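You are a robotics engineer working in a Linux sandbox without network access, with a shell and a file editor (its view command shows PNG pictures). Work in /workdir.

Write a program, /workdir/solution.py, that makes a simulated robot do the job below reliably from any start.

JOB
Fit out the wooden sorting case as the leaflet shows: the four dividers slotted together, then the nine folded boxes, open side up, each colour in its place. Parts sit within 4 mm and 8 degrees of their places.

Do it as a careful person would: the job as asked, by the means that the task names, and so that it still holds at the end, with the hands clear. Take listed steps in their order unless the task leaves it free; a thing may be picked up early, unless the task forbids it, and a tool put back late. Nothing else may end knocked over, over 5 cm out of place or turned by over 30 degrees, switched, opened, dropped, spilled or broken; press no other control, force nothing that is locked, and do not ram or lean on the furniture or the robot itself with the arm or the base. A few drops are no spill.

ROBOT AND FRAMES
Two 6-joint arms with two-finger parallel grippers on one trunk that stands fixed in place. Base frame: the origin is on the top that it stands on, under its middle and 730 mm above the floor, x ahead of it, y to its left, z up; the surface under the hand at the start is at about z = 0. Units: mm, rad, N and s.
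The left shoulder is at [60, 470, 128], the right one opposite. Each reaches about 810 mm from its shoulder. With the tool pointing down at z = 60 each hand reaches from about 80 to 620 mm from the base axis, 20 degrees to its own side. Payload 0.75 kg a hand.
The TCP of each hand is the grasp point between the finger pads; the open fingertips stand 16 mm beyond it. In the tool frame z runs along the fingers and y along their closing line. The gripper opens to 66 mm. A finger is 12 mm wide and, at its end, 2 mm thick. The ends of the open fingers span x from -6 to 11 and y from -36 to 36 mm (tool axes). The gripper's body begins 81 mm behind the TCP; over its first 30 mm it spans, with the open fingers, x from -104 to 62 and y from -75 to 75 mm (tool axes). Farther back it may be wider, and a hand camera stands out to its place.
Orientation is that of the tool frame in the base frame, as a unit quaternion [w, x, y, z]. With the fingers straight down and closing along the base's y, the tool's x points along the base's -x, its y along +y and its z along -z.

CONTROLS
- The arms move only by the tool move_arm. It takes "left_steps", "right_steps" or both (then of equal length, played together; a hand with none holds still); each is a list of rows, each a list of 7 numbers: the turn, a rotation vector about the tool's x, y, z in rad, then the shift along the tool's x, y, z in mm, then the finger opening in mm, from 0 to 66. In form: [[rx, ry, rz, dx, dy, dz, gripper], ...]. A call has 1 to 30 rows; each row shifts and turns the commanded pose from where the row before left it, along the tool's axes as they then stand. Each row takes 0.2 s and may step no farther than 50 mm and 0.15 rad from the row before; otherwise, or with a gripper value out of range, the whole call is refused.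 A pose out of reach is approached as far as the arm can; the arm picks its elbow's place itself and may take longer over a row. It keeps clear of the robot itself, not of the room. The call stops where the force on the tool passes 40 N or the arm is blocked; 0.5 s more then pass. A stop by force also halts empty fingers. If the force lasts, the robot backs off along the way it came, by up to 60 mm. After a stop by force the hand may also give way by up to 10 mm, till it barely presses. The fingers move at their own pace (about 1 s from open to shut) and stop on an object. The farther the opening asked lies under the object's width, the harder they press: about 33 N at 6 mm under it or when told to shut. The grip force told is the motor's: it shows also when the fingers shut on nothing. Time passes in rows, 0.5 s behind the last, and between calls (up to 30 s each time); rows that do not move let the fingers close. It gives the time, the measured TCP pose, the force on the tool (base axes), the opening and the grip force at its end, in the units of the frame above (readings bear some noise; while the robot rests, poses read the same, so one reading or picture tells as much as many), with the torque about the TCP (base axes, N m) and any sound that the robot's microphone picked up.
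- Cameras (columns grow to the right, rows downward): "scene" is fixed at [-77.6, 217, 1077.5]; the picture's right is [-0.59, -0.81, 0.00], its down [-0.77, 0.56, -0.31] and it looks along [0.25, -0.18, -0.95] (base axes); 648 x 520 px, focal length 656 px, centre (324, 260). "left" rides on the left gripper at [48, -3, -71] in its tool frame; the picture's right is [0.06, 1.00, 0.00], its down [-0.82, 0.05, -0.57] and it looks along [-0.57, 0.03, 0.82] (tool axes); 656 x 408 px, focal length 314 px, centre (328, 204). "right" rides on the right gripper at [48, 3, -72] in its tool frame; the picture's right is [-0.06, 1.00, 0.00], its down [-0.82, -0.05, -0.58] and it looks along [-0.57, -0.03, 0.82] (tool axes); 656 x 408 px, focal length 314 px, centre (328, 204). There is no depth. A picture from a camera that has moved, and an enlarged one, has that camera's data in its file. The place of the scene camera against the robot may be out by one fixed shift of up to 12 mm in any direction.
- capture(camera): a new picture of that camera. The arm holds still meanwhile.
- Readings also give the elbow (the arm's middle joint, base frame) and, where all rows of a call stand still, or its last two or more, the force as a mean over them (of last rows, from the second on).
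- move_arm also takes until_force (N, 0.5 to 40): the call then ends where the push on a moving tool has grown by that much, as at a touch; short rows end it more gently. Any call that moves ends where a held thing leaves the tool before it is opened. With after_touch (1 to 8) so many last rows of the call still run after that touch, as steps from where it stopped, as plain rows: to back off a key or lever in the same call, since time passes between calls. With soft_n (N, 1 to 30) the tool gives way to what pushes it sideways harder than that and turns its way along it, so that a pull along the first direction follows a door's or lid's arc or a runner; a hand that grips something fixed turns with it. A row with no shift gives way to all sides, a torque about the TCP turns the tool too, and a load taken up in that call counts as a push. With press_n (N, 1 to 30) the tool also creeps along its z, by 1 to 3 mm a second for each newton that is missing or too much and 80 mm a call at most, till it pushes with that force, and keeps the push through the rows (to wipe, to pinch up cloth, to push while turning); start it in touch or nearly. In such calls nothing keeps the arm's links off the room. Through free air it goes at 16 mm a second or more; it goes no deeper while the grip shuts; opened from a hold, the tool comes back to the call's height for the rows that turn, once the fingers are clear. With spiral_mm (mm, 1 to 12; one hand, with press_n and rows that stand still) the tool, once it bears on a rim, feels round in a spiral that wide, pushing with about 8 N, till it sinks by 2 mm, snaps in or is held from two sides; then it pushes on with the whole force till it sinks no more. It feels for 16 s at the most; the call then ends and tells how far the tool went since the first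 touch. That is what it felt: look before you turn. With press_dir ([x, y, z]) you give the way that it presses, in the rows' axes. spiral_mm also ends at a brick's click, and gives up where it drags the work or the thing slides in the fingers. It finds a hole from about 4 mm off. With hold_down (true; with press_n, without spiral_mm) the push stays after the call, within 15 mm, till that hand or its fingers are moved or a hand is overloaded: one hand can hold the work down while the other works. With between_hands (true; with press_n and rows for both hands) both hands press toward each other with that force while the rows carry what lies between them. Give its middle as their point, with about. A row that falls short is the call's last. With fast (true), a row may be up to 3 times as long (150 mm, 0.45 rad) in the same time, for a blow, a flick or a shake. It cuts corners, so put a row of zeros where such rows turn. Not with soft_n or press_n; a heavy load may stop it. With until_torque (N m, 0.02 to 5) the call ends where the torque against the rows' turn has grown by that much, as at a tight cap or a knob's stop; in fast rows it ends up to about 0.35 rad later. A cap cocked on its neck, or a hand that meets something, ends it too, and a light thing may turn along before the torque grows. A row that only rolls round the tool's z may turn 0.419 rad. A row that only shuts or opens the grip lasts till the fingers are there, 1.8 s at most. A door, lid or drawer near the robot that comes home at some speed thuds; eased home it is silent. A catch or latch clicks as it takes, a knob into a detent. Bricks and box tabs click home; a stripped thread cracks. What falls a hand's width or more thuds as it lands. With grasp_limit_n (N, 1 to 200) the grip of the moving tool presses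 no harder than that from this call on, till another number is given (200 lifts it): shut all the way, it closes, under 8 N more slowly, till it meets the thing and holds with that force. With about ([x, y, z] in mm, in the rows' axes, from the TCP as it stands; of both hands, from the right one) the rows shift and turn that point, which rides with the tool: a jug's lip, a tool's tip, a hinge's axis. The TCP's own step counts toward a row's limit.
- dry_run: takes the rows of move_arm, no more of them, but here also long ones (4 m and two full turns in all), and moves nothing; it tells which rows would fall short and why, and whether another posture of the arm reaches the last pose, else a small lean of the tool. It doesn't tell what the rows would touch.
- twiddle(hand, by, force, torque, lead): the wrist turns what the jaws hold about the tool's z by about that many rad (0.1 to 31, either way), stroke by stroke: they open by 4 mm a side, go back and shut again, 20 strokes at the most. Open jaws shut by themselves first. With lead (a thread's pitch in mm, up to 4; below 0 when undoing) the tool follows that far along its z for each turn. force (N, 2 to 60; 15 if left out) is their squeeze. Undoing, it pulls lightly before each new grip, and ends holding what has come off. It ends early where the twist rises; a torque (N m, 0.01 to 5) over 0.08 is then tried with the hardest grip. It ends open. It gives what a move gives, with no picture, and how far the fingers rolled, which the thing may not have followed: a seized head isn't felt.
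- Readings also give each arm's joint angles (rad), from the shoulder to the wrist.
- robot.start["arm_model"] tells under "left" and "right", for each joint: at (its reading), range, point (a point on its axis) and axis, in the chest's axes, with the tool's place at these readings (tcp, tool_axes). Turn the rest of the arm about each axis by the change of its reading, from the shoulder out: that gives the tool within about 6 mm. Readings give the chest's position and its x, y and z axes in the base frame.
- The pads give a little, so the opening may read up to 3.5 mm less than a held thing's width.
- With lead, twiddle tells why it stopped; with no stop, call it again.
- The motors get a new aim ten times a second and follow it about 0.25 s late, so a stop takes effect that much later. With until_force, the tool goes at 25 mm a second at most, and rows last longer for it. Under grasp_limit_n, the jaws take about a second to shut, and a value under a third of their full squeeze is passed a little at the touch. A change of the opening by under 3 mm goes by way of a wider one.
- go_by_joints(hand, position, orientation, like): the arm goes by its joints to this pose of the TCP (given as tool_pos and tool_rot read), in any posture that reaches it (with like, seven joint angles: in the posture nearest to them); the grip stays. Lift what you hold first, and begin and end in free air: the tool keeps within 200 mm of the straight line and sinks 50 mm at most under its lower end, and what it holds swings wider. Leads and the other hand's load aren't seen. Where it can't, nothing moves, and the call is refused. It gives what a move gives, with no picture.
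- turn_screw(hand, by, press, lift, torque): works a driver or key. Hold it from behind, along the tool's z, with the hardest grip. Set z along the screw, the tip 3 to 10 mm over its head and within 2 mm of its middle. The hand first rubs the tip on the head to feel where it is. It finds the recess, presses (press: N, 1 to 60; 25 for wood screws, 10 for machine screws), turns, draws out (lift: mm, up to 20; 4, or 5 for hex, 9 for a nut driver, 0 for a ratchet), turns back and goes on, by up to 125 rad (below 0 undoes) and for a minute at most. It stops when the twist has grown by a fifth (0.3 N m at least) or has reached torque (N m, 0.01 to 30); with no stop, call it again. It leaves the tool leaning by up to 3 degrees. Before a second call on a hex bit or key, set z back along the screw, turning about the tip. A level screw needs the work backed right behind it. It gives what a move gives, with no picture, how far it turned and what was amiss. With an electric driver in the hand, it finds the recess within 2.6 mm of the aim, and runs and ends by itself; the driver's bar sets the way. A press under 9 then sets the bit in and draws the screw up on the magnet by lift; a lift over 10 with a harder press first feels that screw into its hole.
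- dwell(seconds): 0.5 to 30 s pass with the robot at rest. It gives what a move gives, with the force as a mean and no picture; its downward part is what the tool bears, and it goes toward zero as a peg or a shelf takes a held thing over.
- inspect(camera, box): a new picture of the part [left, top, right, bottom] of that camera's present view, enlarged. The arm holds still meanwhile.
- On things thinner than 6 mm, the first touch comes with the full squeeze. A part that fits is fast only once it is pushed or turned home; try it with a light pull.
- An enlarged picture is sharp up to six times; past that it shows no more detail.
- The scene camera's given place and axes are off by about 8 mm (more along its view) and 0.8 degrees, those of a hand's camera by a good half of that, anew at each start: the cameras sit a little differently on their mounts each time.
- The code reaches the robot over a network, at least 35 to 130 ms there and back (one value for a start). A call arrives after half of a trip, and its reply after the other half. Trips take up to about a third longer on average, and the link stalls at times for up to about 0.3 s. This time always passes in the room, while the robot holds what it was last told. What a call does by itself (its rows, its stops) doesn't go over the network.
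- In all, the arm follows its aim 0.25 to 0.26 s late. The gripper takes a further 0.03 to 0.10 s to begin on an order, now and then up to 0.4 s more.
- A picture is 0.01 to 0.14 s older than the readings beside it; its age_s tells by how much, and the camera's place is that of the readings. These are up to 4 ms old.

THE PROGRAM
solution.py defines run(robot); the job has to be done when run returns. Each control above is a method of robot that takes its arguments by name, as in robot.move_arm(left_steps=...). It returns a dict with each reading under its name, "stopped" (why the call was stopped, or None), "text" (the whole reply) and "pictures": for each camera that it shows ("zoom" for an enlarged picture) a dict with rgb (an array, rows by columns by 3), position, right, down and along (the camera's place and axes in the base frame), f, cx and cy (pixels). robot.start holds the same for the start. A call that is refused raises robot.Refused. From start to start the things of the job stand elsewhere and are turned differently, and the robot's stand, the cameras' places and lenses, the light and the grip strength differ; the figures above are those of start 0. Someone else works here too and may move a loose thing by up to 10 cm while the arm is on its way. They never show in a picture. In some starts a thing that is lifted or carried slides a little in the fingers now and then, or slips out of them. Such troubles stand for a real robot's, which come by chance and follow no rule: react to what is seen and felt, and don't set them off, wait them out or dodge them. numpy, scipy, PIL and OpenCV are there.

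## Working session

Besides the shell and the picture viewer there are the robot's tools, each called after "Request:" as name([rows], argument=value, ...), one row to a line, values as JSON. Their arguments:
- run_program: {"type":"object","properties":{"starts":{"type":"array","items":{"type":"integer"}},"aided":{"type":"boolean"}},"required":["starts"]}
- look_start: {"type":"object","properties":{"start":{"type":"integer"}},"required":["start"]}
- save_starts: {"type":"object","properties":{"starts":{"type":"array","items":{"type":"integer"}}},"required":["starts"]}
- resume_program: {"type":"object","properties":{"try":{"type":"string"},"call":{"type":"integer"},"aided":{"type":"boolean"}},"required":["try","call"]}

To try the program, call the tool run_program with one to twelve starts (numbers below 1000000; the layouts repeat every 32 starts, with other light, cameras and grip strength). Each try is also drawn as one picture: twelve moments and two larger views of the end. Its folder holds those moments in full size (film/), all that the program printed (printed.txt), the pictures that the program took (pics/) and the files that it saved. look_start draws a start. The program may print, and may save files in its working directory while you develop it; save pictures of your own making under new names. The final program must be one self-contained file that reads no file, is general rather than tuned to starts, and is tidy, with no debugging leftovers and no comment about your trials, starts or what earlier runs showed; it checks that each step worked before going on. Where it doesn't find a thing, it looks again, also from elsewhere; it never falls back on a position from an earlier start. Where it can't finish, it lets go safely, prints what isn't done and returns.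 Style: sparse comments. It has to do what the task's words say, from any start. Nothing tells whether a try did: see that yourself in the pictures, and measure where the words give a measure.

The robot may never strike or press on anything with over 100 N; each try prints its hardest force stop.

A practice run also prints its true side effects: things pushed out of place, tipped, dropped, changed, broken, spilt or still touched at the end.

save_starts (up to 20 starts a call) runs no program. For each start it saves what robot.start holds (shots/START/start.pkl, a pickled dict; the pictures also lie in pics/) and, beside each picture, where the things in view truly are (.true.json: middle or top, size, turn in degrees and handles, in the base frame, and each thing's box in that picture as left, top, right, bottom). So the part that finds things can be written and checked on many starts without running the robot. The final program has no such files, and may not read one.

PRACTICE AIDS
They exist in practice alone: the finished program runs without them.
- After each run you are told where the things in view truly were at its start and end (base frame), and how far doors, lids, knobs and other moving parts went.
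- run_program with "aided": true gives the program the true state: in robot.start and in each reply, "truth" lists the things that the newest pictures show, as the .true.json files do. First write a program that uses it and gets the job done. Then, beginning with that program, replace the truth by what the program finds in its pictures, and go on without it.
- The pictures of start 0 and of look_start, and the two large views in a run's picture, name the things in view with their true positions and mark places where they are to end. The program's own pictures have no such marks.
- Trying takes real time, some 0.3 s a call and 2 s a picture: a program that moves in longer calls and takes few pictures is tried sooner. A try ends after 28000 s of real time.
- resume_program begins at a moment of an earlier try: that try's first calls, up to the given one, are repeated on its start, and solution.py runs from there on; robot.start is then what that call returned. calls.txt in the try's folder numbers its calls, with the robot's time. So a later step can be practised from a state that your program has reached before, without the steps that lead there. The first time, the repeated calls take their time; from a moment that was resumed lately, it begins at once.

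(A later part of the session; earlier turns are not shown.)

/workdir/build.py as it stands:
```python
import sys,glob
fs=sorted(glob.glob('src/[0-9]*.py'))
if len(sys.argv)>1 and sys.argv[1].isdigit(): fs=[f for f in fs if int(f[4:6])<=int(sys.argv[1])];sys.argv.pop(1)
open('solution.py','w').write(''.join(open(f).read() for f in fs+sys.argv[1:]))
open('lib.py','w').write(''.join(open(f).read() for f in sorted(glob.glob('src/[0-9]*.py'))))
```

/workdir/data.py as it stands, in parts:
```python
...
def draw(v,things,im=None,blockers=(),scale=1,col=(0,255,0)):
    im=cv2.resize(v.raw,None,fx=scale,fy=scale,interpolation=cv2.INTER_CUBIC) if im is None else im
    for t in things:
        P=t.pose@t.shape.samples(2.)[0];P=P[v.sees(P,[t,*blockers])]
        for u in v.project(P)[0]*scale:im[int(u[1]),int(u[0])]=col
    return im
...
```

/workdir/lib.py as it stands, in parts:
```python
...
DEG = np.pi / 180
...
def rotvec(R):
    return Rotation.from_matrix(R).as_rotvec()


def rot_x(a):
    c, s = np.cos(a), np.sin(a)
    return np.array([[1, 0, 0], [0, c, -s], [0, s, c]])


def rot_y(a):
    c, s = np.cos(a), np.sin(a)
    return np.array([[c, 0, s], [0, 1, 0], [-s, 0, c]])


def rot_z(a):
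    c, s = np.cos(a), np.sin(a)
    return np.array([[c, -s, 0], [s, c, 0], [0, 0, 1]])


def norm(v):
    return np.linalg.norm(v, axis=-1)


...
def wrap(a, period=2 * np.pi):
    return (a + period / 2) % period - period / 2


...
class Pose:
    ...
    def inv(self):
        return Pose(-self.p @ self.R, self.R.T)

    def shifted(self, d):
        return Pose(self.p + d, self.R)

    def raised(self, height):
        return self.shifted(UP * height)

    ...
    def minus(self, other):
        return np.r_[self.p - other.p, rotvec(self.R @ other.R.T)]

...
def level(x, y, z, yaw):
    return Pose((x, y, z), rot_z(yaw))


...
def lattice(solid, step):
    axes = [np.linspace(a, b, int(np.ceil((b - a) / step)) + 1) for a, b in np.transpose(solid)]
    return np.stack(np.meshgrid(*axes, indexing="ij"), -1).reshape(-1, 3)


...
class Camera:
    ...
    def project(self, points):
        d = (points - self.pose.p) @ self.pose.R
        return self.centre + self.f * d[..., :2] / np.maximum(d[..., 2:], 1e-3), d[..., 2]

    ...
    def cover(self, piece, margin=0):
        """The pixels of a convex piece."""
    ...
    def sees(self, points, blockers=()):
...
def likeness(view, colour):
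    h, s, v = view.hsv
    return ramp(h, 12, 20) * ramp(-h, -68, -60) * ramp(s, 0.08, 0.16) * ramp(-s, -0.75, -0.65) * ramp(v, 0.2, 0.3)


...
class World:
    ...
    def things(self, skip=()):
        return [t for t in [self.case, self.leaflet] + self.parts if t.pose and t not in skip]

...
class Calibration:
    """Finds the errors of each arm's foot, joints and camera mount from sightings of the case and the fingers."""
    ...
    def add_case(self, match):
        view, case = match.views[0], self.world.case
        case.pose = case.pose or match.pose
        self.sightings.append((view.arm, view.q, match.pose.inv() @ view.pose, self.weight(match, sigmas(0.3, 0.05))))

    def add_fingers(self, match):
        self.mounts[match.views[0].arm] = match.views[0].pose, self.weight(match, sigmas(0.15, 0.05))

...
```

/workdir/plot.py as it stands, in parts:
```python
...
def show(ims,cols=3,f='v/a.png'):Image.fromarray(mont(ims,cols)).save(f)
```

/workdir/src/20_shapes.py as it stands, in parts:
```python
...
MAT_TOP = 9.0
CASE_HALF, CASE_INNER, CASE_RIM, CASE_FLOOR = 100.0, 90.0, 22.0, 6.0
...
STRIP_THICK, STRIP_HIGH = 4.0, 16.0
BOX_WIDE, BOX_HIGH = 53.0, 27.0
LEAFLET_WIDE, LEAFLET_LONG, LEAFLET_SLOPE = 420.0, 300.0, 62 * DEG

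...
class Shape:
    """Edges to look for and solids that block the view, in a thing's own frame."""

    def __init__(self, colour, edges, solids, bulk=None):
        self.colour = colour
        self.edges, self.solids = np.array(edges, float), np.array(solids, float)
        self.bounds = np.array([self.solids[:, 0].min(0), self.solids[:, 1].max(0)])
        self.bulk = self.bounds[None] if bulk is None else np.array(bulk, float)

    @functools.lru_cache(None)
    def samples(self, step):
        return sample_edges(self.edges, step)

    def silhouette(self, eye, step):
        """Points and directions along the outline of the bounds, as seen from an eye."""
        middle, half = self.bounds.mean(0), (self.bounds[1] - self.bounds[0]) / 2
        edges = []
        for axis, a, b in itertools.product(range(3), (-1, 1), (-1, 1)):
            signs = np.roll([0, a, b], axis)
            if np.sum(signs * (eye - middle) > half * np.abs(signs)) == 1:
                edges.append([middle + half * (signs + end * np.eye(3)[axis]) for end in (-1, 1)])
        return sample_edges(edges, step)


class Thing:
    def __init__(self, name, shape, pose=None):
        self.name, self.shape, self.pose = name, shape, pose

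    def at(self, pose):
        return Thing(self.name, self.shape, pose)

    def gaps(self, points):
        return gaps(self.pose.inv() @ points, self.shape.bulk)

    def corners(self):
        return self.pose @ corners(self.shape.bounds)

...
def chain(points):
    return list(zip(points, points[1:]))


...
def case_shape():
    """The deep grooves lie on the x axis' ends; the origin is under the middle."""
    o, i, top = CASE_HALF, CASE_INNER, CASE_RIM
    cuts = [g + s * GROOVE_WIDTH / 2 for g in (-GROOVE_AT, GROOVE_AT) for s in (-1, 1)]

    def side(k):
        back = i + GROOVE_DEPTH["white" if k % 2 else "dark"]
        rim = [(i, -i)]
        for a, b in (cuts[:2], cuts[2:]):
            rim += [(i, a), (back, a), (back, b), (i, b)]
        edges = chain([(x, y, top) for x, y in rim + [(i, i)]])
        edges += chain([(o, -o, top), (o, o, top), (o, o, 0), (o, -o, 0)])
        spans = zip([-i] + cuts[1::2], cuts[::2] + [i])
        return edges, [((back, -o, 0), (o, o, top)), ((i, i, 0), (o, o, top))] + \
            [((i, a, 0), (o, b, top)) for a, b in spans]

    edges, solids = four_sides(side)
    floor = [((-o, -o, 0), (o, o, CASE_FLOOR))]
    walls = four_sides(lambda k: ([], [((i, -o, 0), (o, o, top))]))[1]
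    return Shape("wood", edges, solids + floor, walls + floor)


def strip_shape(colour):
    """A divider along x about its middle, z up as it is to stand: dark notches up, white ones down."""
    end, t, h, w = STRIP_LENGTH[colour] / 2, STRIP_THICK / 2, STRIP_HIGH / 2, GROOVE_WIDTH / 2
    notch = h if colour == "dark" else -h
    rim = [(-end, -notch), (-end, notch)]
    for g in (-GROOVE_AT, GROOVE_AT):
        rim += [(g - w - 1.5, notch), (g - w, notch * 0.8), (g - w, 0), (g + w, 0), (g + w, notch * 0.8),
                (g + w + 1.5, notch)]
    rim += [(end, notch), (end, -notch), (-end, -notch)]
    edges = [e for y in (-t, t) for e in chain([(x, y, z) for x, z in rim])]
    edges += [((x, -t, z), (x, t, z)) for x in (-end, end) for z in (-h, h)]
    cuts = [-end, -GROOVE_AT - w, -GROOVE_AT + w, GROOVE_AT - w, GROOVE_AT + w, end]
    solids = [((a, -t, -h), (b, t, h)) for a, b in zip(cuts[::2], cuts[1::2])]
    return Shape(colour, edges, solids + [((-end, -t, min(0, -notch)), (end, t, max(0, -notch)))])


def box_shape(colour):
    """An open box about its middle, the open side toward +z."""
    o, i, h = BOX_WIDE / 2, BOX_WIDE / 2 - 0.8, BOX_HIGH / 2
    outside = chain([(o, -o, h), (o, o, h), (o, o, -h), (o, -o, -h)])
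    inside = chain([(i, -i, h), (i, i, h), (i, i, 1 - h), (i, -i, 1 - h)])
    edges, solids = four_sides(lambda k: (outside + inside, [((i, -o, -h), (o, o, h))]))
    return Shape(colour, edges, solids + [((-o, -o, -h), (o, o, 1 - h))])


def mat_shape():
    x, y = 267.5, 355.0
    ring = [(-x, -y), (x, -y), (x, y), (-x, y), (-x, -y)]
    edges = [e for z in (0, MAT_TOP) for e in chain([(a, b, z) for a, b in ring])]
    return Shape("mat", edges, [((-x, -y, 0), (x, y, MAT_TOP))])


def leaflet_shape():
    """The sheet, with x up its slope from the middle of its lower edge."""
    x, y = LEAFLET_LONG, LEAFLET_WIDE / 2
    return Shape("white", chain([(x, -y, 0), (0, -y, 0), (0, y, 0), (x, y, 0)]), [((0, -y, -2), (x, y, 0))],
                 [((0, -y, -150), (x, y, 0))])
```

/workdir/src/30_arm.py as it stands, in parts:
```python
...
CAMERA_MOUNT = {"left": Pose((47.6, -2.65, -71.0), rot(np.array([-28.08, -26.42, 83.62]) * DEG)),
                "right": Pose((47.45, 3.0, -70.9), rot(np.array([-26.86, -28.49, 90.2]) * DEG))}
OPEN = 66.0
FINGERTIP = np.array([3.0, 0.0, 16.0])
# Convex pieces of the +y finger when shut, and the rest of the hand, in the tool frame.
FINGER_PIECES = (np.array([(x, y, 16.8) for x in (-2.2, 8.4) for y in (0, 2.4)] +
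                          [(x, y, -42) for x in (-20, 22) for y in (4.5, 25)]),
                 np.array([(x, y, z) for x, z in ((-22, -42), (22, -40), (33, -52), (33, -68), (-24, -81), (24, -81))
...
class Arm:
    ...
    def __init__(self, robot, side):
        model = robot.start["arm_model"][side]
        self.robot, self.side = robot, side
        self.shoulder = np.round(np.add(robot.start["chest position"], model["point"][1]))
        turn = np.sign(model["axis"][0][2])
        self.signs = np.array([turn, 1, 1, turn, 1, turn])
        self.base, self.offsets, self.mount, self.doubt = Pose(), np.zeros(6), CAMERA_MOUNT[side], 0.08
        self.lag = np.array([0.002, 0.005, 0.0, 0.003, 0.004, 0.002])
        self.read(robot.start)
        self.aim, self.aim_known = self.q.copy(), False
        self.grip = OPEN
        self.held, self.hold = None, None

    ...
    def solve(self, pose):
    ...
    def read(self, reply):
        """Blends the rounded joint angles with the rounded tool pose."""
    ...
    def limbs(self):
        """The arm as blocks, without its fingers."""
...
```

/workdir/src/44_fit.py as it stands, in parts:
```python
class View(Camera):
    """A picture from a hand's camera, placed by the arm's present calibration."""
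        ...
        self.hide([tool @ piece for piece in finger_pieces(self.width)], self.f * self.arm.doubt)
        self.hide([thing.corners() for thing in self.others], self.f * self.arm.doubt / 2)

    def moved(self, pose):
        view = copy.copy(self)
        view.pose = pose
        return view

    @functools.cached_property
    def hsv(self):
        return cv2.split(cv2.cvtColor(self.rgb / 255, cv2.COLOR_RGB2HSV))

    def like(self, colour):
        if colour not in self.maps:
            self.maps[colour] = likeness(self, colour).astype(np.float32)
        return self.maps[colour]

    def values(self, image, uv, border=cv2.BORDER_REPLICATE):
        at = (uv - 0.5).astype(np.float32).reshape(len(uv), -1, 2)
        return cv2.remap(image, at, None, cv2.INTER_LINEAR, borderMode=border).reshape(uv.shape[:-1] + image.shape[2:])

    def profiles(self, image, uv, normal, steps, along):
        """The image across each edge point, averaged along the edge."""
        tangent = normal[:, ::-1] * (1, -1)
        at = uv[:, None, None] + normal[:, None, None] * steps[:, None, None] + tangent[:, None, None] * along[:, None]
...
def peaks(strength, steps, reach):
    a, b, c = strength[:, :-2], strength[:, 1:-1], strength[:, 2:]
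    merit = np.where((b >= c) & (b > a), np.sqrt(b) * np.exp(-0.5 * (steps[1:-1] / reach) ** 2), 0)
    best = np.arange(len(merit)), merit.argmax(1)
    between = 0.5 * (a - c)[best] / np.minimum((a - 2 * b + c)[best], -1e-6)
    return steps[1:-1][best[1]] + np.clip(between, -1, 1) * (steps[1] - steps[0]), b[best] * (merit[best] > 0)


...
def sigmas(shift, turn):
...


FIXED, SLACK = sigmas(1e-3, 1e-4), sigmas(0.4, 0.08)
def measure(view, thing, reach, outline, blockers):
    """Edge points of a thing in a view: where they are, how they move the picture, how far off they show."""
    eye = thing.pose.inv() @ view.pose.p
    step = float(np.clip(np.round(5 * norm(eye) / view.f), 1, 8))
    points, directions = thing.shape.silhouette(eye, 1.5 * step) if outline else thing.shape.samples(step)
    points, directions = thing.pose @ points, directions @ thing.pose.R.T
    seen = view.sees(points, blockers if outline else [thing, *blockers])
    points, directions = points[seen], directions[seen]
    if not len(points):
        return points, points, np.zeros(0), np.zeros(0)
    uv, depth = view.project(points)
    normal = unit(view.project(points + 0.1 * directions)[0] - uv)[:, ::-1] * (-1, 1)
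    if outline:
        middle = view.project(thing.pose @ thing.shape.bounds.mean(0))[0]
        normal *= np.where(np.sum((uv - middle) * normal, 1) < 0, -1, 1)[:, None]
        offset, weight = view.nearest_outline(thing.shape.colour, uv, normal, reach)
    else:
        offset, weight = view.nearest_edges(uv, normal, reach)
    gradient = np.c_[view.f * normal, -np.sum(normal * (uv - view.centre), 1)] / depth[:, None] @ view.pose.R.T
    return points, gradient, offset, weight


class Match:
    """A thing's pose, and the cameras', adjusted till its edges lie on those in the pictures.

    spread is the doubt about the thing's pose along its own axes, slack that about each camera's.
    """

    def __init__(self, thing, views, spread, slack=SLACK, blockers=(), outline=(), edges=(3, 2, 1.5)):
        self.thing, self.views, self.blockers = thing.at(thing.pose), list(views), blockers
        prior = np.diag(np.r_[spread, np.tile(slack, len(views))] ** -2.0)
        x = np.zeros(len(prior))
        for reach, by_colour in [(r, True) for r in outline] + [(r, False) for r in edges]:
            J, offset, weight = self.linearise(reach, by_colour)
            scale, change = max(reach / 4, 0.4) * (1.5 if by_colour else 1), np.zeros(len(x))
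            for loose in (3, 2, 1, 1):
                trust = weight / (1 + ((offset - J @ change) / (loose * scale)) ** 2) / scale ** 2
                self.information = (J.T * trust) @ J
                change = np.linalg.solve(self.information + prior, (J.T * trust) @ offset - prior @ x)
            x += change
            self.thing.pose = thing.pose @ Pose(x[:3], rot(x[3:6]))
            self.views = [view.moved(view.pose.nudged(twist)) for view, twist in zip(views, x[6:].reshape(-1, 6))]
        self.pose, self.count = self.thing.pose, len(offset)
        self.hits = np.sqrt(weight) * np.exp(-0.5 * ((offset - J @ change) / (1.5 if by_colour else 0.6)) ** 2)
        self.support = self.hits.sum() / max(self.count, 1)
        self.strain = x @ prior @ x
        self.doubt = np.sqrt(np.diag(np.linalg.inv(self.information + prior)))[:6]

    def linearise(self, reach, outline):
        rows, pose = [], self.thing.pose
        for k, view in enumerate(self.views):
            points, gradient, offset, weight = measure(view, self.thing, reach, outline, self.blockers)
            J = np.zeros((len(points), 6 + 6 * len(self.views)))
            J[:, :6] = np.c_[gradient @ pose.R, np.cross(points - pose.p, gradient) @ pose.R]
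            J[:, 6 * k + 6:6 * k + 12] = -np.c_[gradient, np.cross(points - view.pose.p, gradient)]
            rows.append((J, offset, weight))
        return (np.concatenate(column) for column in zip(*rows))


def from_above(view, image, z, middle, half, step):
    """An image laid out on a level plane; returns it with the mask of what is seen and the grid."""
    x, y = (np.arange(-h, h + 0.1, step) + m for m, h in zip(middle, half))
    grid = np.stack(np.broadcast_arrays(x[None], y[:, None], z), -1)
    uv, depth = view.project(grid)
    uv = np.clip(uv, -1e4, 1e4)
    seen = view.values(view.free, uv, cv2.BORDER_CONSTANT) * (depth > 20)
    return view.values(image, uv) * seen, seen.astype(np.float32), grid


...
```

View /workdir/v/a.png

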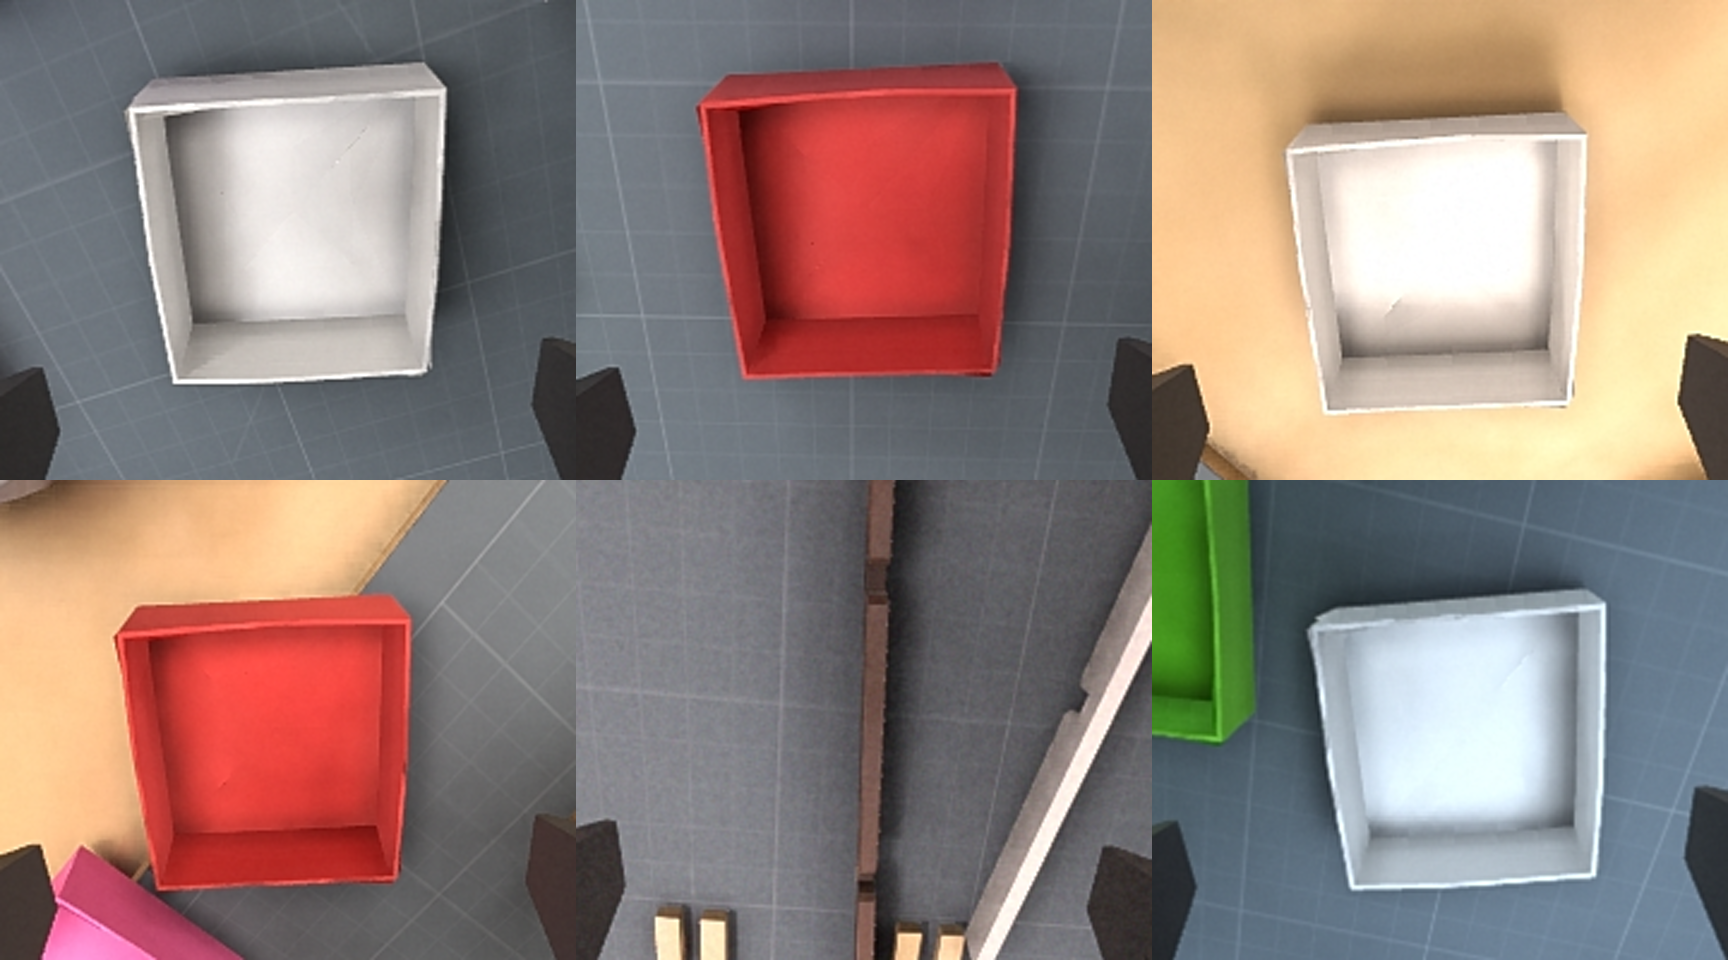

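```bash
cd /workdir && cat > src/42_colour.py <<'E'


# Hue in degrees, saturation, and brightness against the mat's, once the mat has its true tint.
MAT_TINT = np.array([0.92, 1.0, 1.06])
GATES = {"red": [((-12, 11), (0.5, 2), (0.55, 9))],
         "orange": [((16, 40), (0.54, 2), (0.85, 9))],
         "yellow": [((42, 68), (0.55, 2), (0.65, 9))],
         "green": [((76, 118), (0.45, 2), (0.45, 9))],
         "teal": [((152, 189), (0.32, 2), (0.55, 9))],
         "blue": [((198, 230), (0.48, 2), (0.5, 9))],
         "purple": [((246, 283), (0.28, 2), (0.45, 9))],
         "pink": [((303, 346), (0.28, 2), (0.7, 9))],
         "white": [(None, (-1, 0.135), (1.4, 9)), (None, (-1, 0.065), (0.65, 9))],
         "dark": [((-8, 27), (0.11, 0.61), (0.12, 1.45))],
         "wood": [((27, 66), (0.12, 0.57), (0.65, 9))],
         "mat": [((180, 236), (0.06, 0.26), (0.35, 1.5))]}


def between(x, limits, soft):
    return np.clip(np.minimum(x - limits[0], limits[1] - x) / (2 * soft) + 0.5, 0, 1)


def gate(hsv, hues, saturations, brightnesses):
    hue, saturation, brightness = hsv
    passed = between(saturation, saturations, 0.03) * between(brightness, brightnesses, 0.12)
    if hues:
        middle = (hues[0] + hues[1]) / 2
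        passed *= between(wrap(hue - middle, 360) + middle, hues, 3)
    return passed


def balanced_hsv(rgb, gains):
    hue, saturation, value = cv2.split(cv2.cvtColor(np.minimum(rgb * gains / 255, 1).astype(np.float32), cv2.COLOR_RGB2HSV))
    sparse = [plane[::4, ::4] for plane in (hue, saturation, value)]
    for colour, ratio in (("mat", 1.0), ("wood", 1.9)):
        found = sparse[2][gate(sparse, *GATES[colour][0][:2], (0.2, 9)) > 0.9]
        if len(found) > 400:
            return hue, saturation, value / np.percentile(found, 60) * ratio
    return hue, saturation, value / 0.43


def white_balance(views):
    """Gains that give the mat, the largest dull area in the middle of the table, its true tint."""
    pixels = []
    for view in views:
        points = lattice(((150, -250, MAT_TOP), (480, 350, MAT_TOP)), 6)
        pixels.append(view.values(view.rgb, view.project(points[view.sees(points)])[0][:, None])[:, 0] + 1)
    pixels = np.vstack(pixels)
    tints = pixels / pixels[:, 1:2]
    tints = tints[(tints[:, 0] < 1.2 * tints[:, 2]) & (pixels[:, 1] > 45) & (pixels[:, 1] < 170)]
    tint = np.median(tints, 0)
    gains = MAT_TINT / np.median(tints[norm(tints - tint) < 0.06], 0)
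    return gains / gains.min()
E
python - <<'E'
s=open('src/44_fit.py').read()
s=s.replace("return cv2.split(cv2.cvtColor(self.rgb / 255, cv2.COLOR_RGB2HSV))","return balanced_hsv(self.rgb, self.arm.gains)")
s=s.replace("self.maps[colour] = likeness(self, colour).astype(np.float32)","self.maps[colour] = np.max([gate(self.hsv, *limits) for limits in GATES[colour]], 0).astype(np.float32)")
s=s.replace("between = 0.5","share = 0.5").replace("np.clip(between, -1, 1)","np.clip(share, -1, 1)")
s=s[:s.index('def from_above')]
s=s.replace('''            J, offset, weight = self.linearise(reach, by_colour)
            scale, change = max(reach / 4, 0.4) * (1.5 if by_colour else 1), np.zeros(len(x))
''','''            J, offset, weight, rough = self.linearise(reach, by_colour)
            scale = np.hypot(max(reach / 4, 0.4) * (1.5 if by_colour else 1), rough)
            change = np.zeros(len(x))
''')
s=s.replace("((offset - J @ change) / (1.5 if by_colour else 0.6)) ** 2)","((offset - J @ change) / (1.4 * scale)) ** 2)")
s=s.replace("rows.append((J, offset, weight))","rows.append((J, offset, weight, self.thing.shape.rough * norm(gradient)))")
s=s.replace('''        self.support = self.hits.sum() / max(self.count, 1)
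''','''        self.support, self.merit = self.hits.sum() / max(self.count, 1), np.sum(self.hits - 0.3)
''')
s=s.replace('''    if not len(points):
        return points, points, np.zeros(0), np.zeros(0)
''','''    if not len(points):
        return points, points, np.zeros(0), np.zeros(0)
    reach += round(thing.shape.rough * view.f / norm(eye)) + (round(reach * (view.f / norm(eye) - 1)) if outline else 0)
''')
s=s.replace("    reach += round(thing.shape.rough * view.f / norm(eye)) + (round(reach * (view.f / norm(eye) - 1)) if outline else 0)\n","    scale = view.f / norm(eye)\n    reach = max(3, round(reach * scale)) if outline else reach + round(thing.shape.rough * scale)\n")
s=s.replace('''    def linearise(self''','''    @functools.cached_property
    def fill(self):
        """How much of the thing's visible body has its colour."""
        points = self.pose @ self.thing.shape.core
        shown = [view.values(view.like(self.thing.shape.colour), view.project(points[seen])[0][:, None])[:, 0]
                 for view in self.views for seen in [view.sees(points, self.blockers)] if seen.any()]
        return np.concatenate(shown).mean() if shown else 0.0

    def linearise(self''')
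s=s.replace('''along its own axes, slack that about each camera's.
''','''along its own axes, slack that about each camera's.
    It is first drawn to the outline of its colour (reaches in mm), then to single edges (in pixels).
''')
s=s.replace('''scale = np.hypot(max(reach / 4, 0.4) * (1.5 if by_colour else 1), rough)''','''scale = np.hypot(0.7, pixels * reach / 4) if by_colour else \\
                np.hypot(max(reach / 4, 0.4), pixels * thing.shape.rough)''').replace("J, offset, weight, rough = self","J, offset, weight, pixels = self").replace("self.thing.shape.rough * norm(gradient)","norm(gradient)")
s+='''def from_above(view, image, z, step):
    """An image laid out on a level plane; returns it with the mask of what is seen and the grid."""
    x, y = (np.arange(low, high, step) for low, high in TABLE)
    grid = np.stack(np.broadcast_arrays(x[None], y[:, None], z), -1)
    uv, depth = view.project(grid)
    uv = np.clip(uv, -1e4, 1e4)
    seen = view.values(view.free, uv, cv2.BORDER_CONSTANT) * (depth > 20) * (norm(grid - view.pose.p) < 3.2 * view.pose.p[2])
    return view.values(image, uv) * seen, seen.astype(np.float32), grid


def best_places(signs, grid, pattern, yaws, least, apart, count):
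    """Where a map of +1 (the colour), -1 (not) and 0 (unseen) agrees best with a pattern, and how well."""
    step = grid[0, 1, 0] - grid[0, 0, 0]
    rows, columns = np.nonzero(signs > 0)
    if not len(rows):
        return []
    size, wanted, unwanted = pattern
    half = int(size / step)
    part = np.s_[max(rows.min() - half, 0):rows.max() + half, max(columns.min() - half, 0):columns.max() + half]
    signs, grid = signs[part].astype(np.float32), grid[part]
    across, along = np.mgrid[-half:half + 1, -half:half + 1] * step
    scores = []
    for yaw in yaws:
        x, y = along * np.cos(yaw) + across * np.sin(yaw), np.abs(across * np.cos(yaw) - along * np.sin(yaw))
        inside, outside = wanted(x, y), unwanted(x, y)
        kernel = (inside / inside.sum() - outside / outside.sum()).astype(np.float32)
        scores.append(cv2.filter2D(signs, -1, kernel, borderType=cv2.BORDER_CONSTANT))
    best, which, places = np.max(scores, 0), np.argmax(scores, 0), []
    while len(places) < count and best.max() > least:
        at = np.unravel_index(best.argmax(), best.shape)
        place = level(*grid[at], yaws[which[at]])
        places.append(place)
        best[np.all(np.abs(place.inv() @ grid)[..., :2] < apart, axis=-1) & (np.abs(wrap(yaws[which] - place.yaw, np.pi)) < 0.3)
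             | (norm(grid - place.p) < min(apart))] = 0
    return places


def within(x, y, long, wide):
    return (np.abs(x) < long) & (y < wide)


CASE_PATTERN = (175, lambda x, y: 1.4 * within(x, y, 100, 100) - within(x, y, 75, 75),
                lambda x, y: within(x, y, 124, 124) & ~within(x, y, 104, 104))
MAT_PATTERN = (490, lambda x, y: within(x, y, 262, 350) & ~within(x - 40, y, 262, 310),
               lambda x, y: within(x + 50, y, 262, 400) & ~within(x, y, 273, 360))
LEAFLET_PATTERN = (260, lambda x, y: within(x - 20, y, 16, 200),
                   lambda x, y: within(x + 14, y, 10, 210) | within(x - 10, np.abs(y - 240), 20, 20))
BOX_PATTERN = (66, lambda x, y: within(x, y, 25, 25), lambda x, y: within(x, y, 46, 46) & ~within(x, y, 38, 38))
STRIP_PATTERN = (116, lambda x, y: within(x, y, 92, 2.6),
                 lambda x, y: within(x, np.abs(y - 17), 92, 1.4) | within(np.abs(x) - 106, y, 8, 4))


def guesses(view, thing, z, hidden=()):
    """Level poses at height z where a view shows something of this thing's colour and size."""
    pattern, step, yaws, least, apart, count = {
        "case": (CASE_PATTERN, 5.0, np.arange(0, 90, 5), 0.55, (45, 45), 3),
        "box": (BOX_PATTERN, 3.0, np.arange(0, 90, 15), 0.75, (30, 30), 3),
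        "divider": (STRIP_PATTERN, 2.5, np.arange(0, 180, 3), 0.55, (110, 9), 4)}[thing.kind]
    image = view.like(thing.shape.colour).copy()
    for other in hidden:
        image *= 1 - view.cover(other.corners(), 1 if other.kind != "leaflet" else 5)
    found, seen, grid = from_above(view, image, z, step)
    if thing.kind == "divider":
        found = cv2.dilate(found, np.ones((2, 2))) * seen
    return best_places(2 * found - seen, grid, pattern, yaws * DEG, least, apart, count)


def fused_place(views, colour, z, pattern):
    """The best place of a large pattern, square to the robot or nearly, in all views together."""
    maps = [from_above(view, view.like(colour), z, 6.0) for view in views]
    found, seen = (np.sum([m[k] for m in maps], 0) for k in (0, 1))
    places = best_places((2 * found - seen) / np.maximum(seen, 1), maps[0][2], pattern, np.arange(-24, 25, 2) * DEG,
                         0.5, (50, 50), 1)
    return places[0] if places else None
'''
open('src/44_fit.py','w').write(s)
s=open('src/20_shapes.py').read()
s=s.replace("LEAFLET_WIDE, LEAFLET_LONG, LEAFLET_SLOPE = 420.0, 300.0, 62 * DEG","LEAFLET_WIDE, LEAFLET_LONG, LEAFLET_SLOPE = 420.0, 297.0, 63 * DEG\nTABLE = ((-80, 680), (-640, 660))")
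s=s.replace("    def __init__(self, colour, edges, solids, bulk=None):\n        self.colour = colour\n","    def __init__(self, colour, edges, solids, bulk=None, core=None, rough=0.0):\n        self.colour, self.core, self.rough = colour, core, rough\n")
s=s.replace('''"""Edges to look for and solids that block the view, in a thing's own frame."""''','''"""In a thing's own frame: edges to look for (true within rough mm), solids that block the view,
    the bulk to keep clear of, and core points that show its colour."""''')
s=s.replace("        self.name, self.shape, self.pose = name, shape, pose\n","        self.name, self.shape, self.pose = name, shape, pose\n        self.kind = name.split()[-1]\n")
s=s.replace('''solids + floor, walls + floor)''','''solids + floor, walls + floor,
                 np.array([rot_z(k * np.pi / 2) @ (95, y, top) for k in range(4) for y in (-85, -60, -10, 10, 60, 85)]))''')
s=s.replace('''(end, t, max(0, -notch)))])''','''(end, t, max(0, -notch)))],
                 core=lattice(((5 - end, 0, h - 1), (end - 5, 0, h - 1)), 5))''')
s=s.replace('''solids + [((-o, -o, -h), (o, o, 1 - h))])''','''solids + [((-o, -o, -h), (o, o, 1 - h))],
                 core=lattice(((-22, -22, 0), (22, 22, 10)), 11), rough=0.4)''')
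s=s.replace('''    inside = chain([(i, -i, h), (i, i, h), (i, i, 1 - h), (i, -i, 1 - h)])''','''    inside = chain([(i, i, h), (i, i, 1 - h), (i, -i, 1 - h)])''')
s=s.replace('''[((-x, -y, 0), (x, y, MAT_TOP))])''','''[((-x, -y, 0), (x, y, MAT_TOP))], rough=0.5)''')
s=s.replace('''[((0, -y, -150), (x, y, 0))])''','''[((0, -y, -150), (x, y, 0))], rough=0.5)''')
s+='''

def fingers_shape(width):
    """The outline of both fingers as the hand's own camera sees it, in the tool frame."""
    lines = np.array([((8.75, 2.58, 14.75), (14.27, 15.04, -13.17)), ((6.88, -0.04, 17.07), (-0.14, -0.1, 17.0)),
                      ((-2.26, 0.06, 15.27), (-14.05, 3.34, -17.43))]) + (0, width / 2, 0)
    return Shape(None, np.vstack([lines, lines * (1, -1, 1)]), [((0, 0, 30), (1, 1, 31))])
'''
open('src/20_shapes.py','w').write(s)
s=open('src/30_arm.py').read()
s=s.replace("        self.lag = ","        self.gains = np.ones(3)\n        self.lag = ",1)
s=s.replace('''FINGER_PIECES = (np.array([(x, y, 16.8) for x in (-2.2, 8.4) for y in (0, 2.4)] +
                          [(x, y, -42) for x in (-20, 22) for y in (4.5, 25)]),''','''FINGER_PIECES = (np.array([(x, y, 17) for x in (-1.7, 8.4) for y in (0, 2)] +
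                          [(x, y, -42) for x in (-22.5, 20.5) for y in (5, 27.5)]),''').replace("FINGERTIP = np.array([3.0, 0.0, 16.0])","FINGERTIP = np.array([3.4, 0.0, 17.0])")
open('src/30_arm.py','w').write(s)
E
cat > src/70_eyes.py <<'E'


# ---------------------------------------------------------------- looking

SURVEY = np.array([[-1.32, 0.19, 1.02, 0.6, 1.73, 1.98], [-0.94, -0.33, 1.61, 0.62, 1.75, 1.82],
                   [0.4, -0.81, 1.9, -0.48, 1.65, -2.36]])
LOOSE = {"case": sigmas((12, 12, 2), (1, 1, 5)), "box": sigmas((12, 12, 5), (8, 8, 20)),
         "divider": sigmas((12, 5, 5), (4, 4, 4))}
NEARBY = {"case": sigmas((3, 3, 2), (0.6, 0.6, 1)), "box": sigmas(3, 4), "divider": sigmas(3, (3, 1.5, 1.5))}


def believable(match):
    least = {"case": (0.6, 0.5, 40), "box": (0.45, 0.6, 14), "divider": (0.4, 0.5, 22)}[match.thing.kind]
    return match.support > least[0] and match.count >= least[2] and match.fill > least[1]


class Eyes:
    """Takes pictures and keeps the world's things where the pictures show them."""

    def __init__(self, world, pilot):
        self.world, self.pilot = world, pilot

    def look(self, arm):
        other = self.world.other(arm)
        return View(arm, self.world.robot.capture(camera=arm.side)["pictures"][arm.side], other.limbs() + other.fingers())

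    def blockers(self, thing):
        return self.world.things([thing]) + self.world.fixtures

    def sight_case(self, view):
        """The case as one view shows it, however far off the camera's place may be."""
        case, matches = self.world.case, []
        for guess in guesses(view, case, MAT_TOP + CASE_RIM - 4):
            for quarter in (0, np.pi / 2):
                pose = level(*guess.p[:2], MAT_TOP, guess.yaw + quarter)
                matches.append(Match(case.at(pose), [view], FIXED, sigmas(25, 4), self.world.fixtures, (20, 12, 6), (4, 3, 2, 1.5)))
        return [match for match in matches if match.support > 0.75 and match.count > 80]

    def sight_fingers(self, views):
        """The camera's mount, from the fingers' outline in the brightest of several pictures."""
        view = views[0].moved(CAMERA_MOUNT[views[0].arm.side])
        view.rgb, view.free = np.max([v.rgb for v in views], 0), np.ones_like(view.free)
        fingers = Thing("fingers", fingers_shape(view.width), Pose())
        return max((Match(fingers, [view.moved(view.pose.shifted(shift))], FIXED, sigmas(6, 0.4), edges=(14, 8, 4, 2, 1.5))
                    for shift in lattice(((-4, -4, 0), (4, 4, 0)), 4)), key=lambda match: match.merit)

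    def find_room(self, views):
        """The mat and the leaflet."""
        world = self.world
        place = fused_place(views, "mat", MAT_TOP, MAT_PATTERN)
        if place:
            world.mat.pose = Match(world.mat.at(place.raised(-MAT_TOP)), views, sigmas((10, 10, 0.1), (0.01, 0.01, 2)),
                                   sigmas(1, 0.2), world.things(), (14, 8, 4), ()).pose
        place = fused_place(views, "white", MAT_TOP, LEAFLET_PATTERN)
        if place:
            sheet = world.leaflet.at(place @ Pose(R=rot_y(-LEAFLET_SLOPE)))
            world.leaflet.pose = Match(sheet, views, sigmas((4, 12, 8), (2, 2, 1)), sigmas(1, 0.2), (), (14, 8, 4), ()).pose

    def rests(self, part, guess):
        """The ways a part may lie at a guessed place."""
        ground = self.world.ground(guess @ corners(part.shape.bounds * (0.8, 0.8, 0))).mean()
        def at(height, yaw, roll):
            return level(*guess.p[:2], ground + height, guess.yaw + yaw) @ Pose(R=rot_x(roll))
        if part.kind == "box":
            return [at(BOX_HIGH / 2, 0, 0)] + [at(BOX_WIDE / 2, k * np.pi / 4, np.pi / 2) for k in range(4)]
        return [at(STRIP_HIGH / 2, 0, 0), at(STRIP_THICK / 2, 0, np.pi / 2)]

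    def showing(self, thing, views):
        points = thing.pose @ thing.shape.core
        return [view for view in views if view.sees(points, self.blockers(thing)).mean() > 0.25]

    def refine(self, part, views, spread, outline):
        """Fits a part, either way up; the way up it had is given the benefit of the doubt."""
        views, blockers = self.showing(part, views), self.blockers(part.original)
        if not views:
            return None
        match = Match(part, views, spread, SLACK, blockers, outline)
        turned = Match(part.at(match.pose @ Pose(R=rot_x(np.pi))), views, NEARBY[part.kind], SLACK, blockers)
        return turned if turned.merit > match.merit + 0.04 * match.count * (match.pose.R[2, 2] > 0.7) else match

    def find(self, part, views):
        """Looks for a part everywhere in the views; tells whether it was found."""
        world, matches = self.world, []
        alike = [t for t in world.things([part]) if t.shape.colour == part.shape.colour or t is world.leaflet]
        tried = []
        for view in views:
            for guess in guesses(view, part, 18, alike):
                if any(norm(guess.p - p.p) < 12 and abs(wrap(guess.yaw - p.yaw, np.pi)) < 0.1 + (part.kind == "box") * 9 for p in tried):
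                    continue
                for pose in self.rests(part, guess):
                    match = self.refine(part.at(pose), views, LOOSE[part.kind], (12, 7, 4))
                    if match and believable(match) and not any(overlap(match.thing, other) for other in alike):
                        matches.append(match)
                        tried.append(guess)
        if matches:
            self.last = max(matches, key=lambda match: match.merit * match.fill - match.strain / 2)
            part.pose = self.last.pose
        return bool(matches)


def overlap(a, b):
    return np.mean(b.gaps(a.pose @ a.shape.core) < 2) > 0.4
E
sed -i 's/        self.kind = name.split()\[-1\]/        self.kind, self.original = name.split()[-1], self/; s/        return Thing(self.name, self.shape, pose)/        moved = copy.copy(self)\n        moved.pose = pose\n        return moved/' src/20_shapes.py
sed -i 's/view.sees(points, self.blockers(thing)).mean/view.sees(points, self.blockers(thing.original)).mean/' src/70_eyes.py
python build.py; cat >> data.py <<'E'
def vs_truth(t,truth):
    c=[x for x in truth if x['name'].split()[0]==t.name.split()[0] and ('divider' in x['name'])==(t.kind=='divider')]
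    if not c or not t.pose:return '%s: --'%t.name
    x=min(c,key=lambda x:norm(t.pose.p-x['centre']));tilt=np.arccos(t.pose.R[2,2])/DEG
    return '%s %s yaw%.0f tilt%.0f/%d'%(t.name[:8],(t.pose.p-x['centre']).round().astype(int),wrap(t.pose.yaw/DEG-x['yaw'],90),tilt,x['tilt'])
E
cat > ex/t11.py <<'E'
import sys,time;sys.path.insert(0,'.')
from data import *
for d in sys.argv[1:]:
    w,V=views(d,lambda i,p:p['last'][p['side']+'_width']>60);e=Eyes(w,None);c=Calibration(w);S=[];t=time.time()
    for a in w.arms:
        vs=[v for v in V if v.arm is a];S+=vs[:3];a.gains=white_balance(vs[:3]);m=e.sight_fingers(vs[:3]);c.add_fingers(m)
        print(a.gains,m.support.round(2),m.views[0].pose.minus(a.mount)*[1,1,1,57,57,57])
    c.solve()
    for a in w.arms:a.doubt=.02
    for a in w.arms:
        for v in [v for v in V if v.arm is a][:9]:
            v.place();M=e.sight_case(v)
            if M:
                m=max(M,key=lambda m:m.merit)
                if w.case.pose:m.pose=m.pose if True else 0;k=np.round((w.case.pose.yaw-m.pose.yaw)/(np.pi/2));m.pose=m.pose@level(0,0,0,k*np.pi/2)
                c.add_case(m)
    c.solve();print(c.misfits.round(),w.case.pose.p,w.case.pose.yaw/DEG,time.time()-t)
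    for a in w.arms:a.doubt=.012
    for v in V:v.place()
    t=time.time();e.find_room(S);print(w.mat.pose.p,w.mat.pose.yaw/DEG,w.mat.pose.inv()@w.leaflet.pose.p,rotvec(w.leaflet.pose.R)/DEG,time.time()-t)
    truth=sum([v.truth for v in S],[])
    for p in w.boxes+w.strips:
        t=time.time();ok=e.find(p,S);m=e.last
        print('  ',vs_truth(p,truth),'s%.2f f%.2f n%d v%d st%.0f t%.1f'%(m.support,m.fill,m.count,len(m.views),m.strain,time.time()-t) if ok else'')
    show([draw(v,w.things()+[w.mat]) for v in S],3)
E
python ex/t11.py runs/011_start{0,7}
```

```text
[1.   1.04 1.08] 0.97 [-5.26 -3.75 -2.46  0.21 -0.25 -0.24]
[1.   1.07 1.12] 0.99 [ 3.25  0.2  -4.81  0.34 -0.05  0.35]
[   2.    8.    2.    2.    3.    1.    2.    2.    4. 2450.  217.    2.    6.] [281.62  83.4    9.  ] 90.3901051039222 1.543069839477539
[377.13  73.29  -0.06] 0.3965807710080667 [65.11 -0.29 13.61] [  0.15 -60.07   0.29] 0.14225268363952637
   red box [ 2  1 -1] yaw0 tilt0/0 s0.83 f1.00 n199 v3 st14 t0.3
   orange b [3 2 0] yaw1 tilt3/0 s0.77 f0.94 n212 v3 st6 t0.4
   yellow b [ 3  3 -3] yaw1 tilt3/0 s0.75 f0.97 n168 v2 st4 t0.1
   green bo [ 3  2 -3] yaw-0 tilt1/0 s0.82 f1.00 n156 v3 st11 t0.2
   teal box [ 2  0 -4] yaw2 tilt12/13 s0.90 f1.00 n126 v2 st7 t0.1
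   blue box [ 2  0 -5] yaw0 tilt1/0 s0.90 f1.00 n65 v1 st1 t0.1
   purple b [3 2 0] yaw1 tilt2/0 s0.80 f1.00 n210 v3 st10 t0.4
   pink box [ 3  1 -1] yaw0 tilt0/0 s0.84 f0.84 n218 v4 st12 t0.6
   white bo [4 3 2] yaw0 tilt2/0 s0.78 f1.00 n217 v3 st5 t0.8
   dark div [1 2 0] yaw-0 tilt2/0 s0.83 f0.98 n302 v4 st2 t1.7
   dark div [2 0 0] yaw1 tilt1/0 s0.88 f0.91 n191 v3 st1 t1.5
   white di [1 2 1] yaw1 tilt0/0 s0.88 f1.00 n235 v3 st2 t1.9
   white di [1 1 0] yaw0 tilt4/0 s0.85 f1.00 n188 v2 st3 t1.9
[1.   1.08 1.11] 0.99 [-3.61 -1.66  4.13 -0.22  0.   -0.03]
[1.   1.02 1.02] 0.99 [ 3.96 -0.38 -3.2   0.35 -0.53  0.34]
[7. 4. 2. 1. 2. 1. 3. 2. 0. 1. 1. 0. 1.] [350.46 -13.24   9.  ] 91.45269393864776 1.6078391075134277
[406.86  -8.7   -0.1 ] 0.790614182716715 [64.63  0.   13.9 ] [  0.46 -60.49   0.69] 0.1406571865081787
   red box [-3 -1 -3] yaw-0 tilt2/0 s0.84 f1.00 n186 v3 st2 t0.2
   orange b [-4 -2 -4] yaw0 tilt1/0 s0.83 f1.00 n185 v3 st3 t0.4
   yellow b [-3  1 -4] yaw0 tilt1/0 s0.77 f1.00 n261 v4 st6 t0.5
   green bo [-4  0 -6] yaw-0 tilt1/0 s0.83 f1.00 n159 v3 st5 t0.2
   teal box [-4 -2 -4] yaw-1 tilt1/0 s0.80 f1.00 n216 v3 st4 t0.4
   blue box [-3 -1 -3] yaw-0 tilt2/0 s0.79 f1.00 n210 v3 st2 t0.4
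   purple b [-4  0  0] yaw-1 tilt2/0 s0.81 f1.00 n138 v2 st1 t0.3
   pink box [-4 -1 -2] yaw-0 tilt3/0 s0.81 f1.00 n178 v3 st2 t0.2
   white bo [-5 -1  0] yaw0 tilt1/0 s0.85 f1.00 n211 v4 st3 t1.1
   dark div [-3  0 -2] yaw-1 tilt0/0 s0.88 f0.95 n340 v4 st3 t1.5
   dark div [-3  1 -3] yaw-1 tilt97/95 s0.79 f0.91 n193 v2 st2 t1.2
   white di [-1 -2 -1] yaw0 tilt1/0 s0.86 f1.00 n325 v4 st2 t2.1
   white di [-3  0 -1] yaw-0 tilt1/0 s0.88 f1.00 n281 v4 st3 t2.0
```

```bash
cd /workdir && sed -i 's/297.0, 63 \* DEG/297.0, 60 * DEG/' src/20_shapes.py && sed -i 's/place @ Pose(R=rot_y(-LEAFLET_SLOPE))/place @ Pose((0, 0, 4), rot_y(-LEAFLET_SLOPE))/' src/70_eyes.py && python build.py && python ex/t11.py runs/011_start{3,16} && python - <<'E'
from data import *
w,V=views('runs/011_start0',lambda i,p:p['side']=='right');e=Eyes(w,None);a=w.arms[1];a.gains=white_balance(V[:3]);a.mount=e.sight_fingers(V[:3]).views[0].pose;a.doubt=.02
ims=[]
for v in V[:9]:
    v.place();M=e.sight_case(v);print(v.index,[(m.count,m.support.round(2),m.merit.round()) for m in M])
    if M:m=max(M,key=lambda m:m.merit);ims.append(draw(m.views[0],[m.thing]))
show(ims[:6],3,'v/b.png')
E
```

```text
[1.   1.09 1.1 ] 0.99 [ 3.65 -1.44 -5.78 -0.52  0.19 -0.03]
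[1.19 1.09 1.  ] 0.98 [-0.85  0.45 -2.22  0.27 -0.39  0.58]
[ 5.  5.  3. 17.  2.  8. 30.  7.  7.  3.  0.  7. 23.  2.] [241.54 -28.94   9.  ] -5.126562086569248 1.5526657104492188
[430.01 -33.22  -0.1 ] -0.3578676161388776 [62.06  0.02 14.96] [ -0.12 -59.49  -0.34] 0.14171481132507324
   red box [ 2 -3 -4] yaw-0 tilt1/0 s0.86 f1.00 n204 v3 st7 t0.3
   orange b [ 1 -1 -6] yaw1 tilt12/13 s0.87 f1.00 n75 v1 st2 t0.1
   yellow b [ 1 -1 -4] yaw-0 tilt13/13 s0.86 f1.00 n142 v2 st4 t0.2
   green bo [ 2 -3 -1] yaw-0 tilt2/0 s0.81 f1.00 n267 v4 st6 t0.6
   teal box [ 1 -3 -3] yaw-1 tilt2/0 s0.84 f1.00 n158 v3 st4 t0.2
   blue box [ 2 -2 -2] yaw-1 tilt3/0 s0.79 f1.00 n245 v4 st8 t0.6
   purple b [ 3 -1 -3] yaw0 tilt5/0 s0.71 f1.00 n229 v3 st6 t0.4
   pink box [ 2 -2  3] yaw-1 tilt1/0 s0.71 f1.00 n153 v2 st3 t0.4
   white bo [ 1 -2  3] yaw-1 tilt1/0 s0.75 f0.99 n221 v3 st8 t0.7
   dark div [ 7 -2 -6] yaw-0 tilt2/0 s0.80 f0.99 n310 v4 st11 t1.5
   dark div [ 7 -1 -1] yaw-1 tilt1/0 s0.84 f0.90 n217 v2 st2 t0.9
   white di [ -1 -17   6] yaw-1 tilt1/0 s0.77 f0.99 n263 v4 st4 t1.7
   white di [ 6 -2 -1] yaw-0 tilt97/100 s0.73 f1.00 n164 v3 st4 t1.9
[1.04 1.01 1.  ] 0.99 [-3.31  3.59  1.09 -0.24 -0.45 -0.17]
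[1.   1.05 1.08] 0.99 [ 3.49  0.8  -1.47  0.23  0.09 -0.58]
[ 3.  5.  5. 41.  4.  2.  2.  3.  3.  0.  1.  2.  1.  0.  5.] [319.74  88.22   9.  ] 91.31604532552717 1.5480124950408936
[414.46  78.2   -0.03] 1.326788094320194 [65.62  0.4  14.25] [  0.83 -59.79   1.21] 0.13881993293762207
   red box [-1 -2 -3] yaw-0 tilt9/9 s0.87 f1.00 n203 v4 st6 t0.5
   orange b [-1 -3 -4] yaw-1 tilt1/0 s0.83 f1.00 n242 v4 st10 t0.3
   yellow b [-1 -2 -2] yaw0 tilt2/0 s0.80 f1.00 n241 v4 st9 t0.6
   green bo [ 1 -3 -4] yaw-1 tilt1/0 s0.82 f1.00 n168 v3 st4 t0.2
   teal box [ 0 -1  1] yaw0 tilt2/0 s0.85 f1.00 n153 v2 st1 t0.3
   blue box [-1 -3 -3] yaw-0 tilt0/0 s0.83 f1.00 n159 v3 st4 t0.4
   purple b [ 0 -3 -3] yaw1 tilt3/0 s0.78 f1.00 n177 v3 st6 t0.4
   pink box [-1 -2 -5] yaw-0 tilt1/0 s0.80 f1.00 n199 v3 st2 t0.6
   white bo [-5 -4 -9] yaw1 tilt9/0 s0.71 f0.99 n161 v2 st10 t0.8
   dark div [ 0 -2 -1] yaw-0 tilt1/0 s0.80 f0.98 n295 v3 st2 t1.5
   dark div [ 0 -3 -4] yaw-0 tilt4/0 s0.81 f0.96 n205 v2 st4 t1.2
   white di [ 0 -2  0] yaw0 tilt1/0 s0.87 f1.00 n320 v4 st1 t1.9
   white di [ 0 -1 -1] yaw0 tilt92/90 s0.71 f1.00 n157 v2 st0 t1.9
23 [(199, np.float64(0.81), np.float64(102.0)), (199, np.float64(0.83), np.float64(106.0))]
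24 []
25 []
26 []
27 []
28 [(205, np.float64(0.75), np.float64(93.0)), (201, np.float64(0.79), np.float64(98.0))]
29 [(255, np.float64(0.81), np.float64(129.0)), (258, np.float64(0.8), np.float64(130.0))]
30 [(223, np.float64(0.94), np.float64(143.0)), (226, np.float64(0.98), np.float64(153.0))]
31 [(253, np.float64(0.91), np.float64(155.0)), (253, np.float64(0.94), np.float64(161.0))]
```

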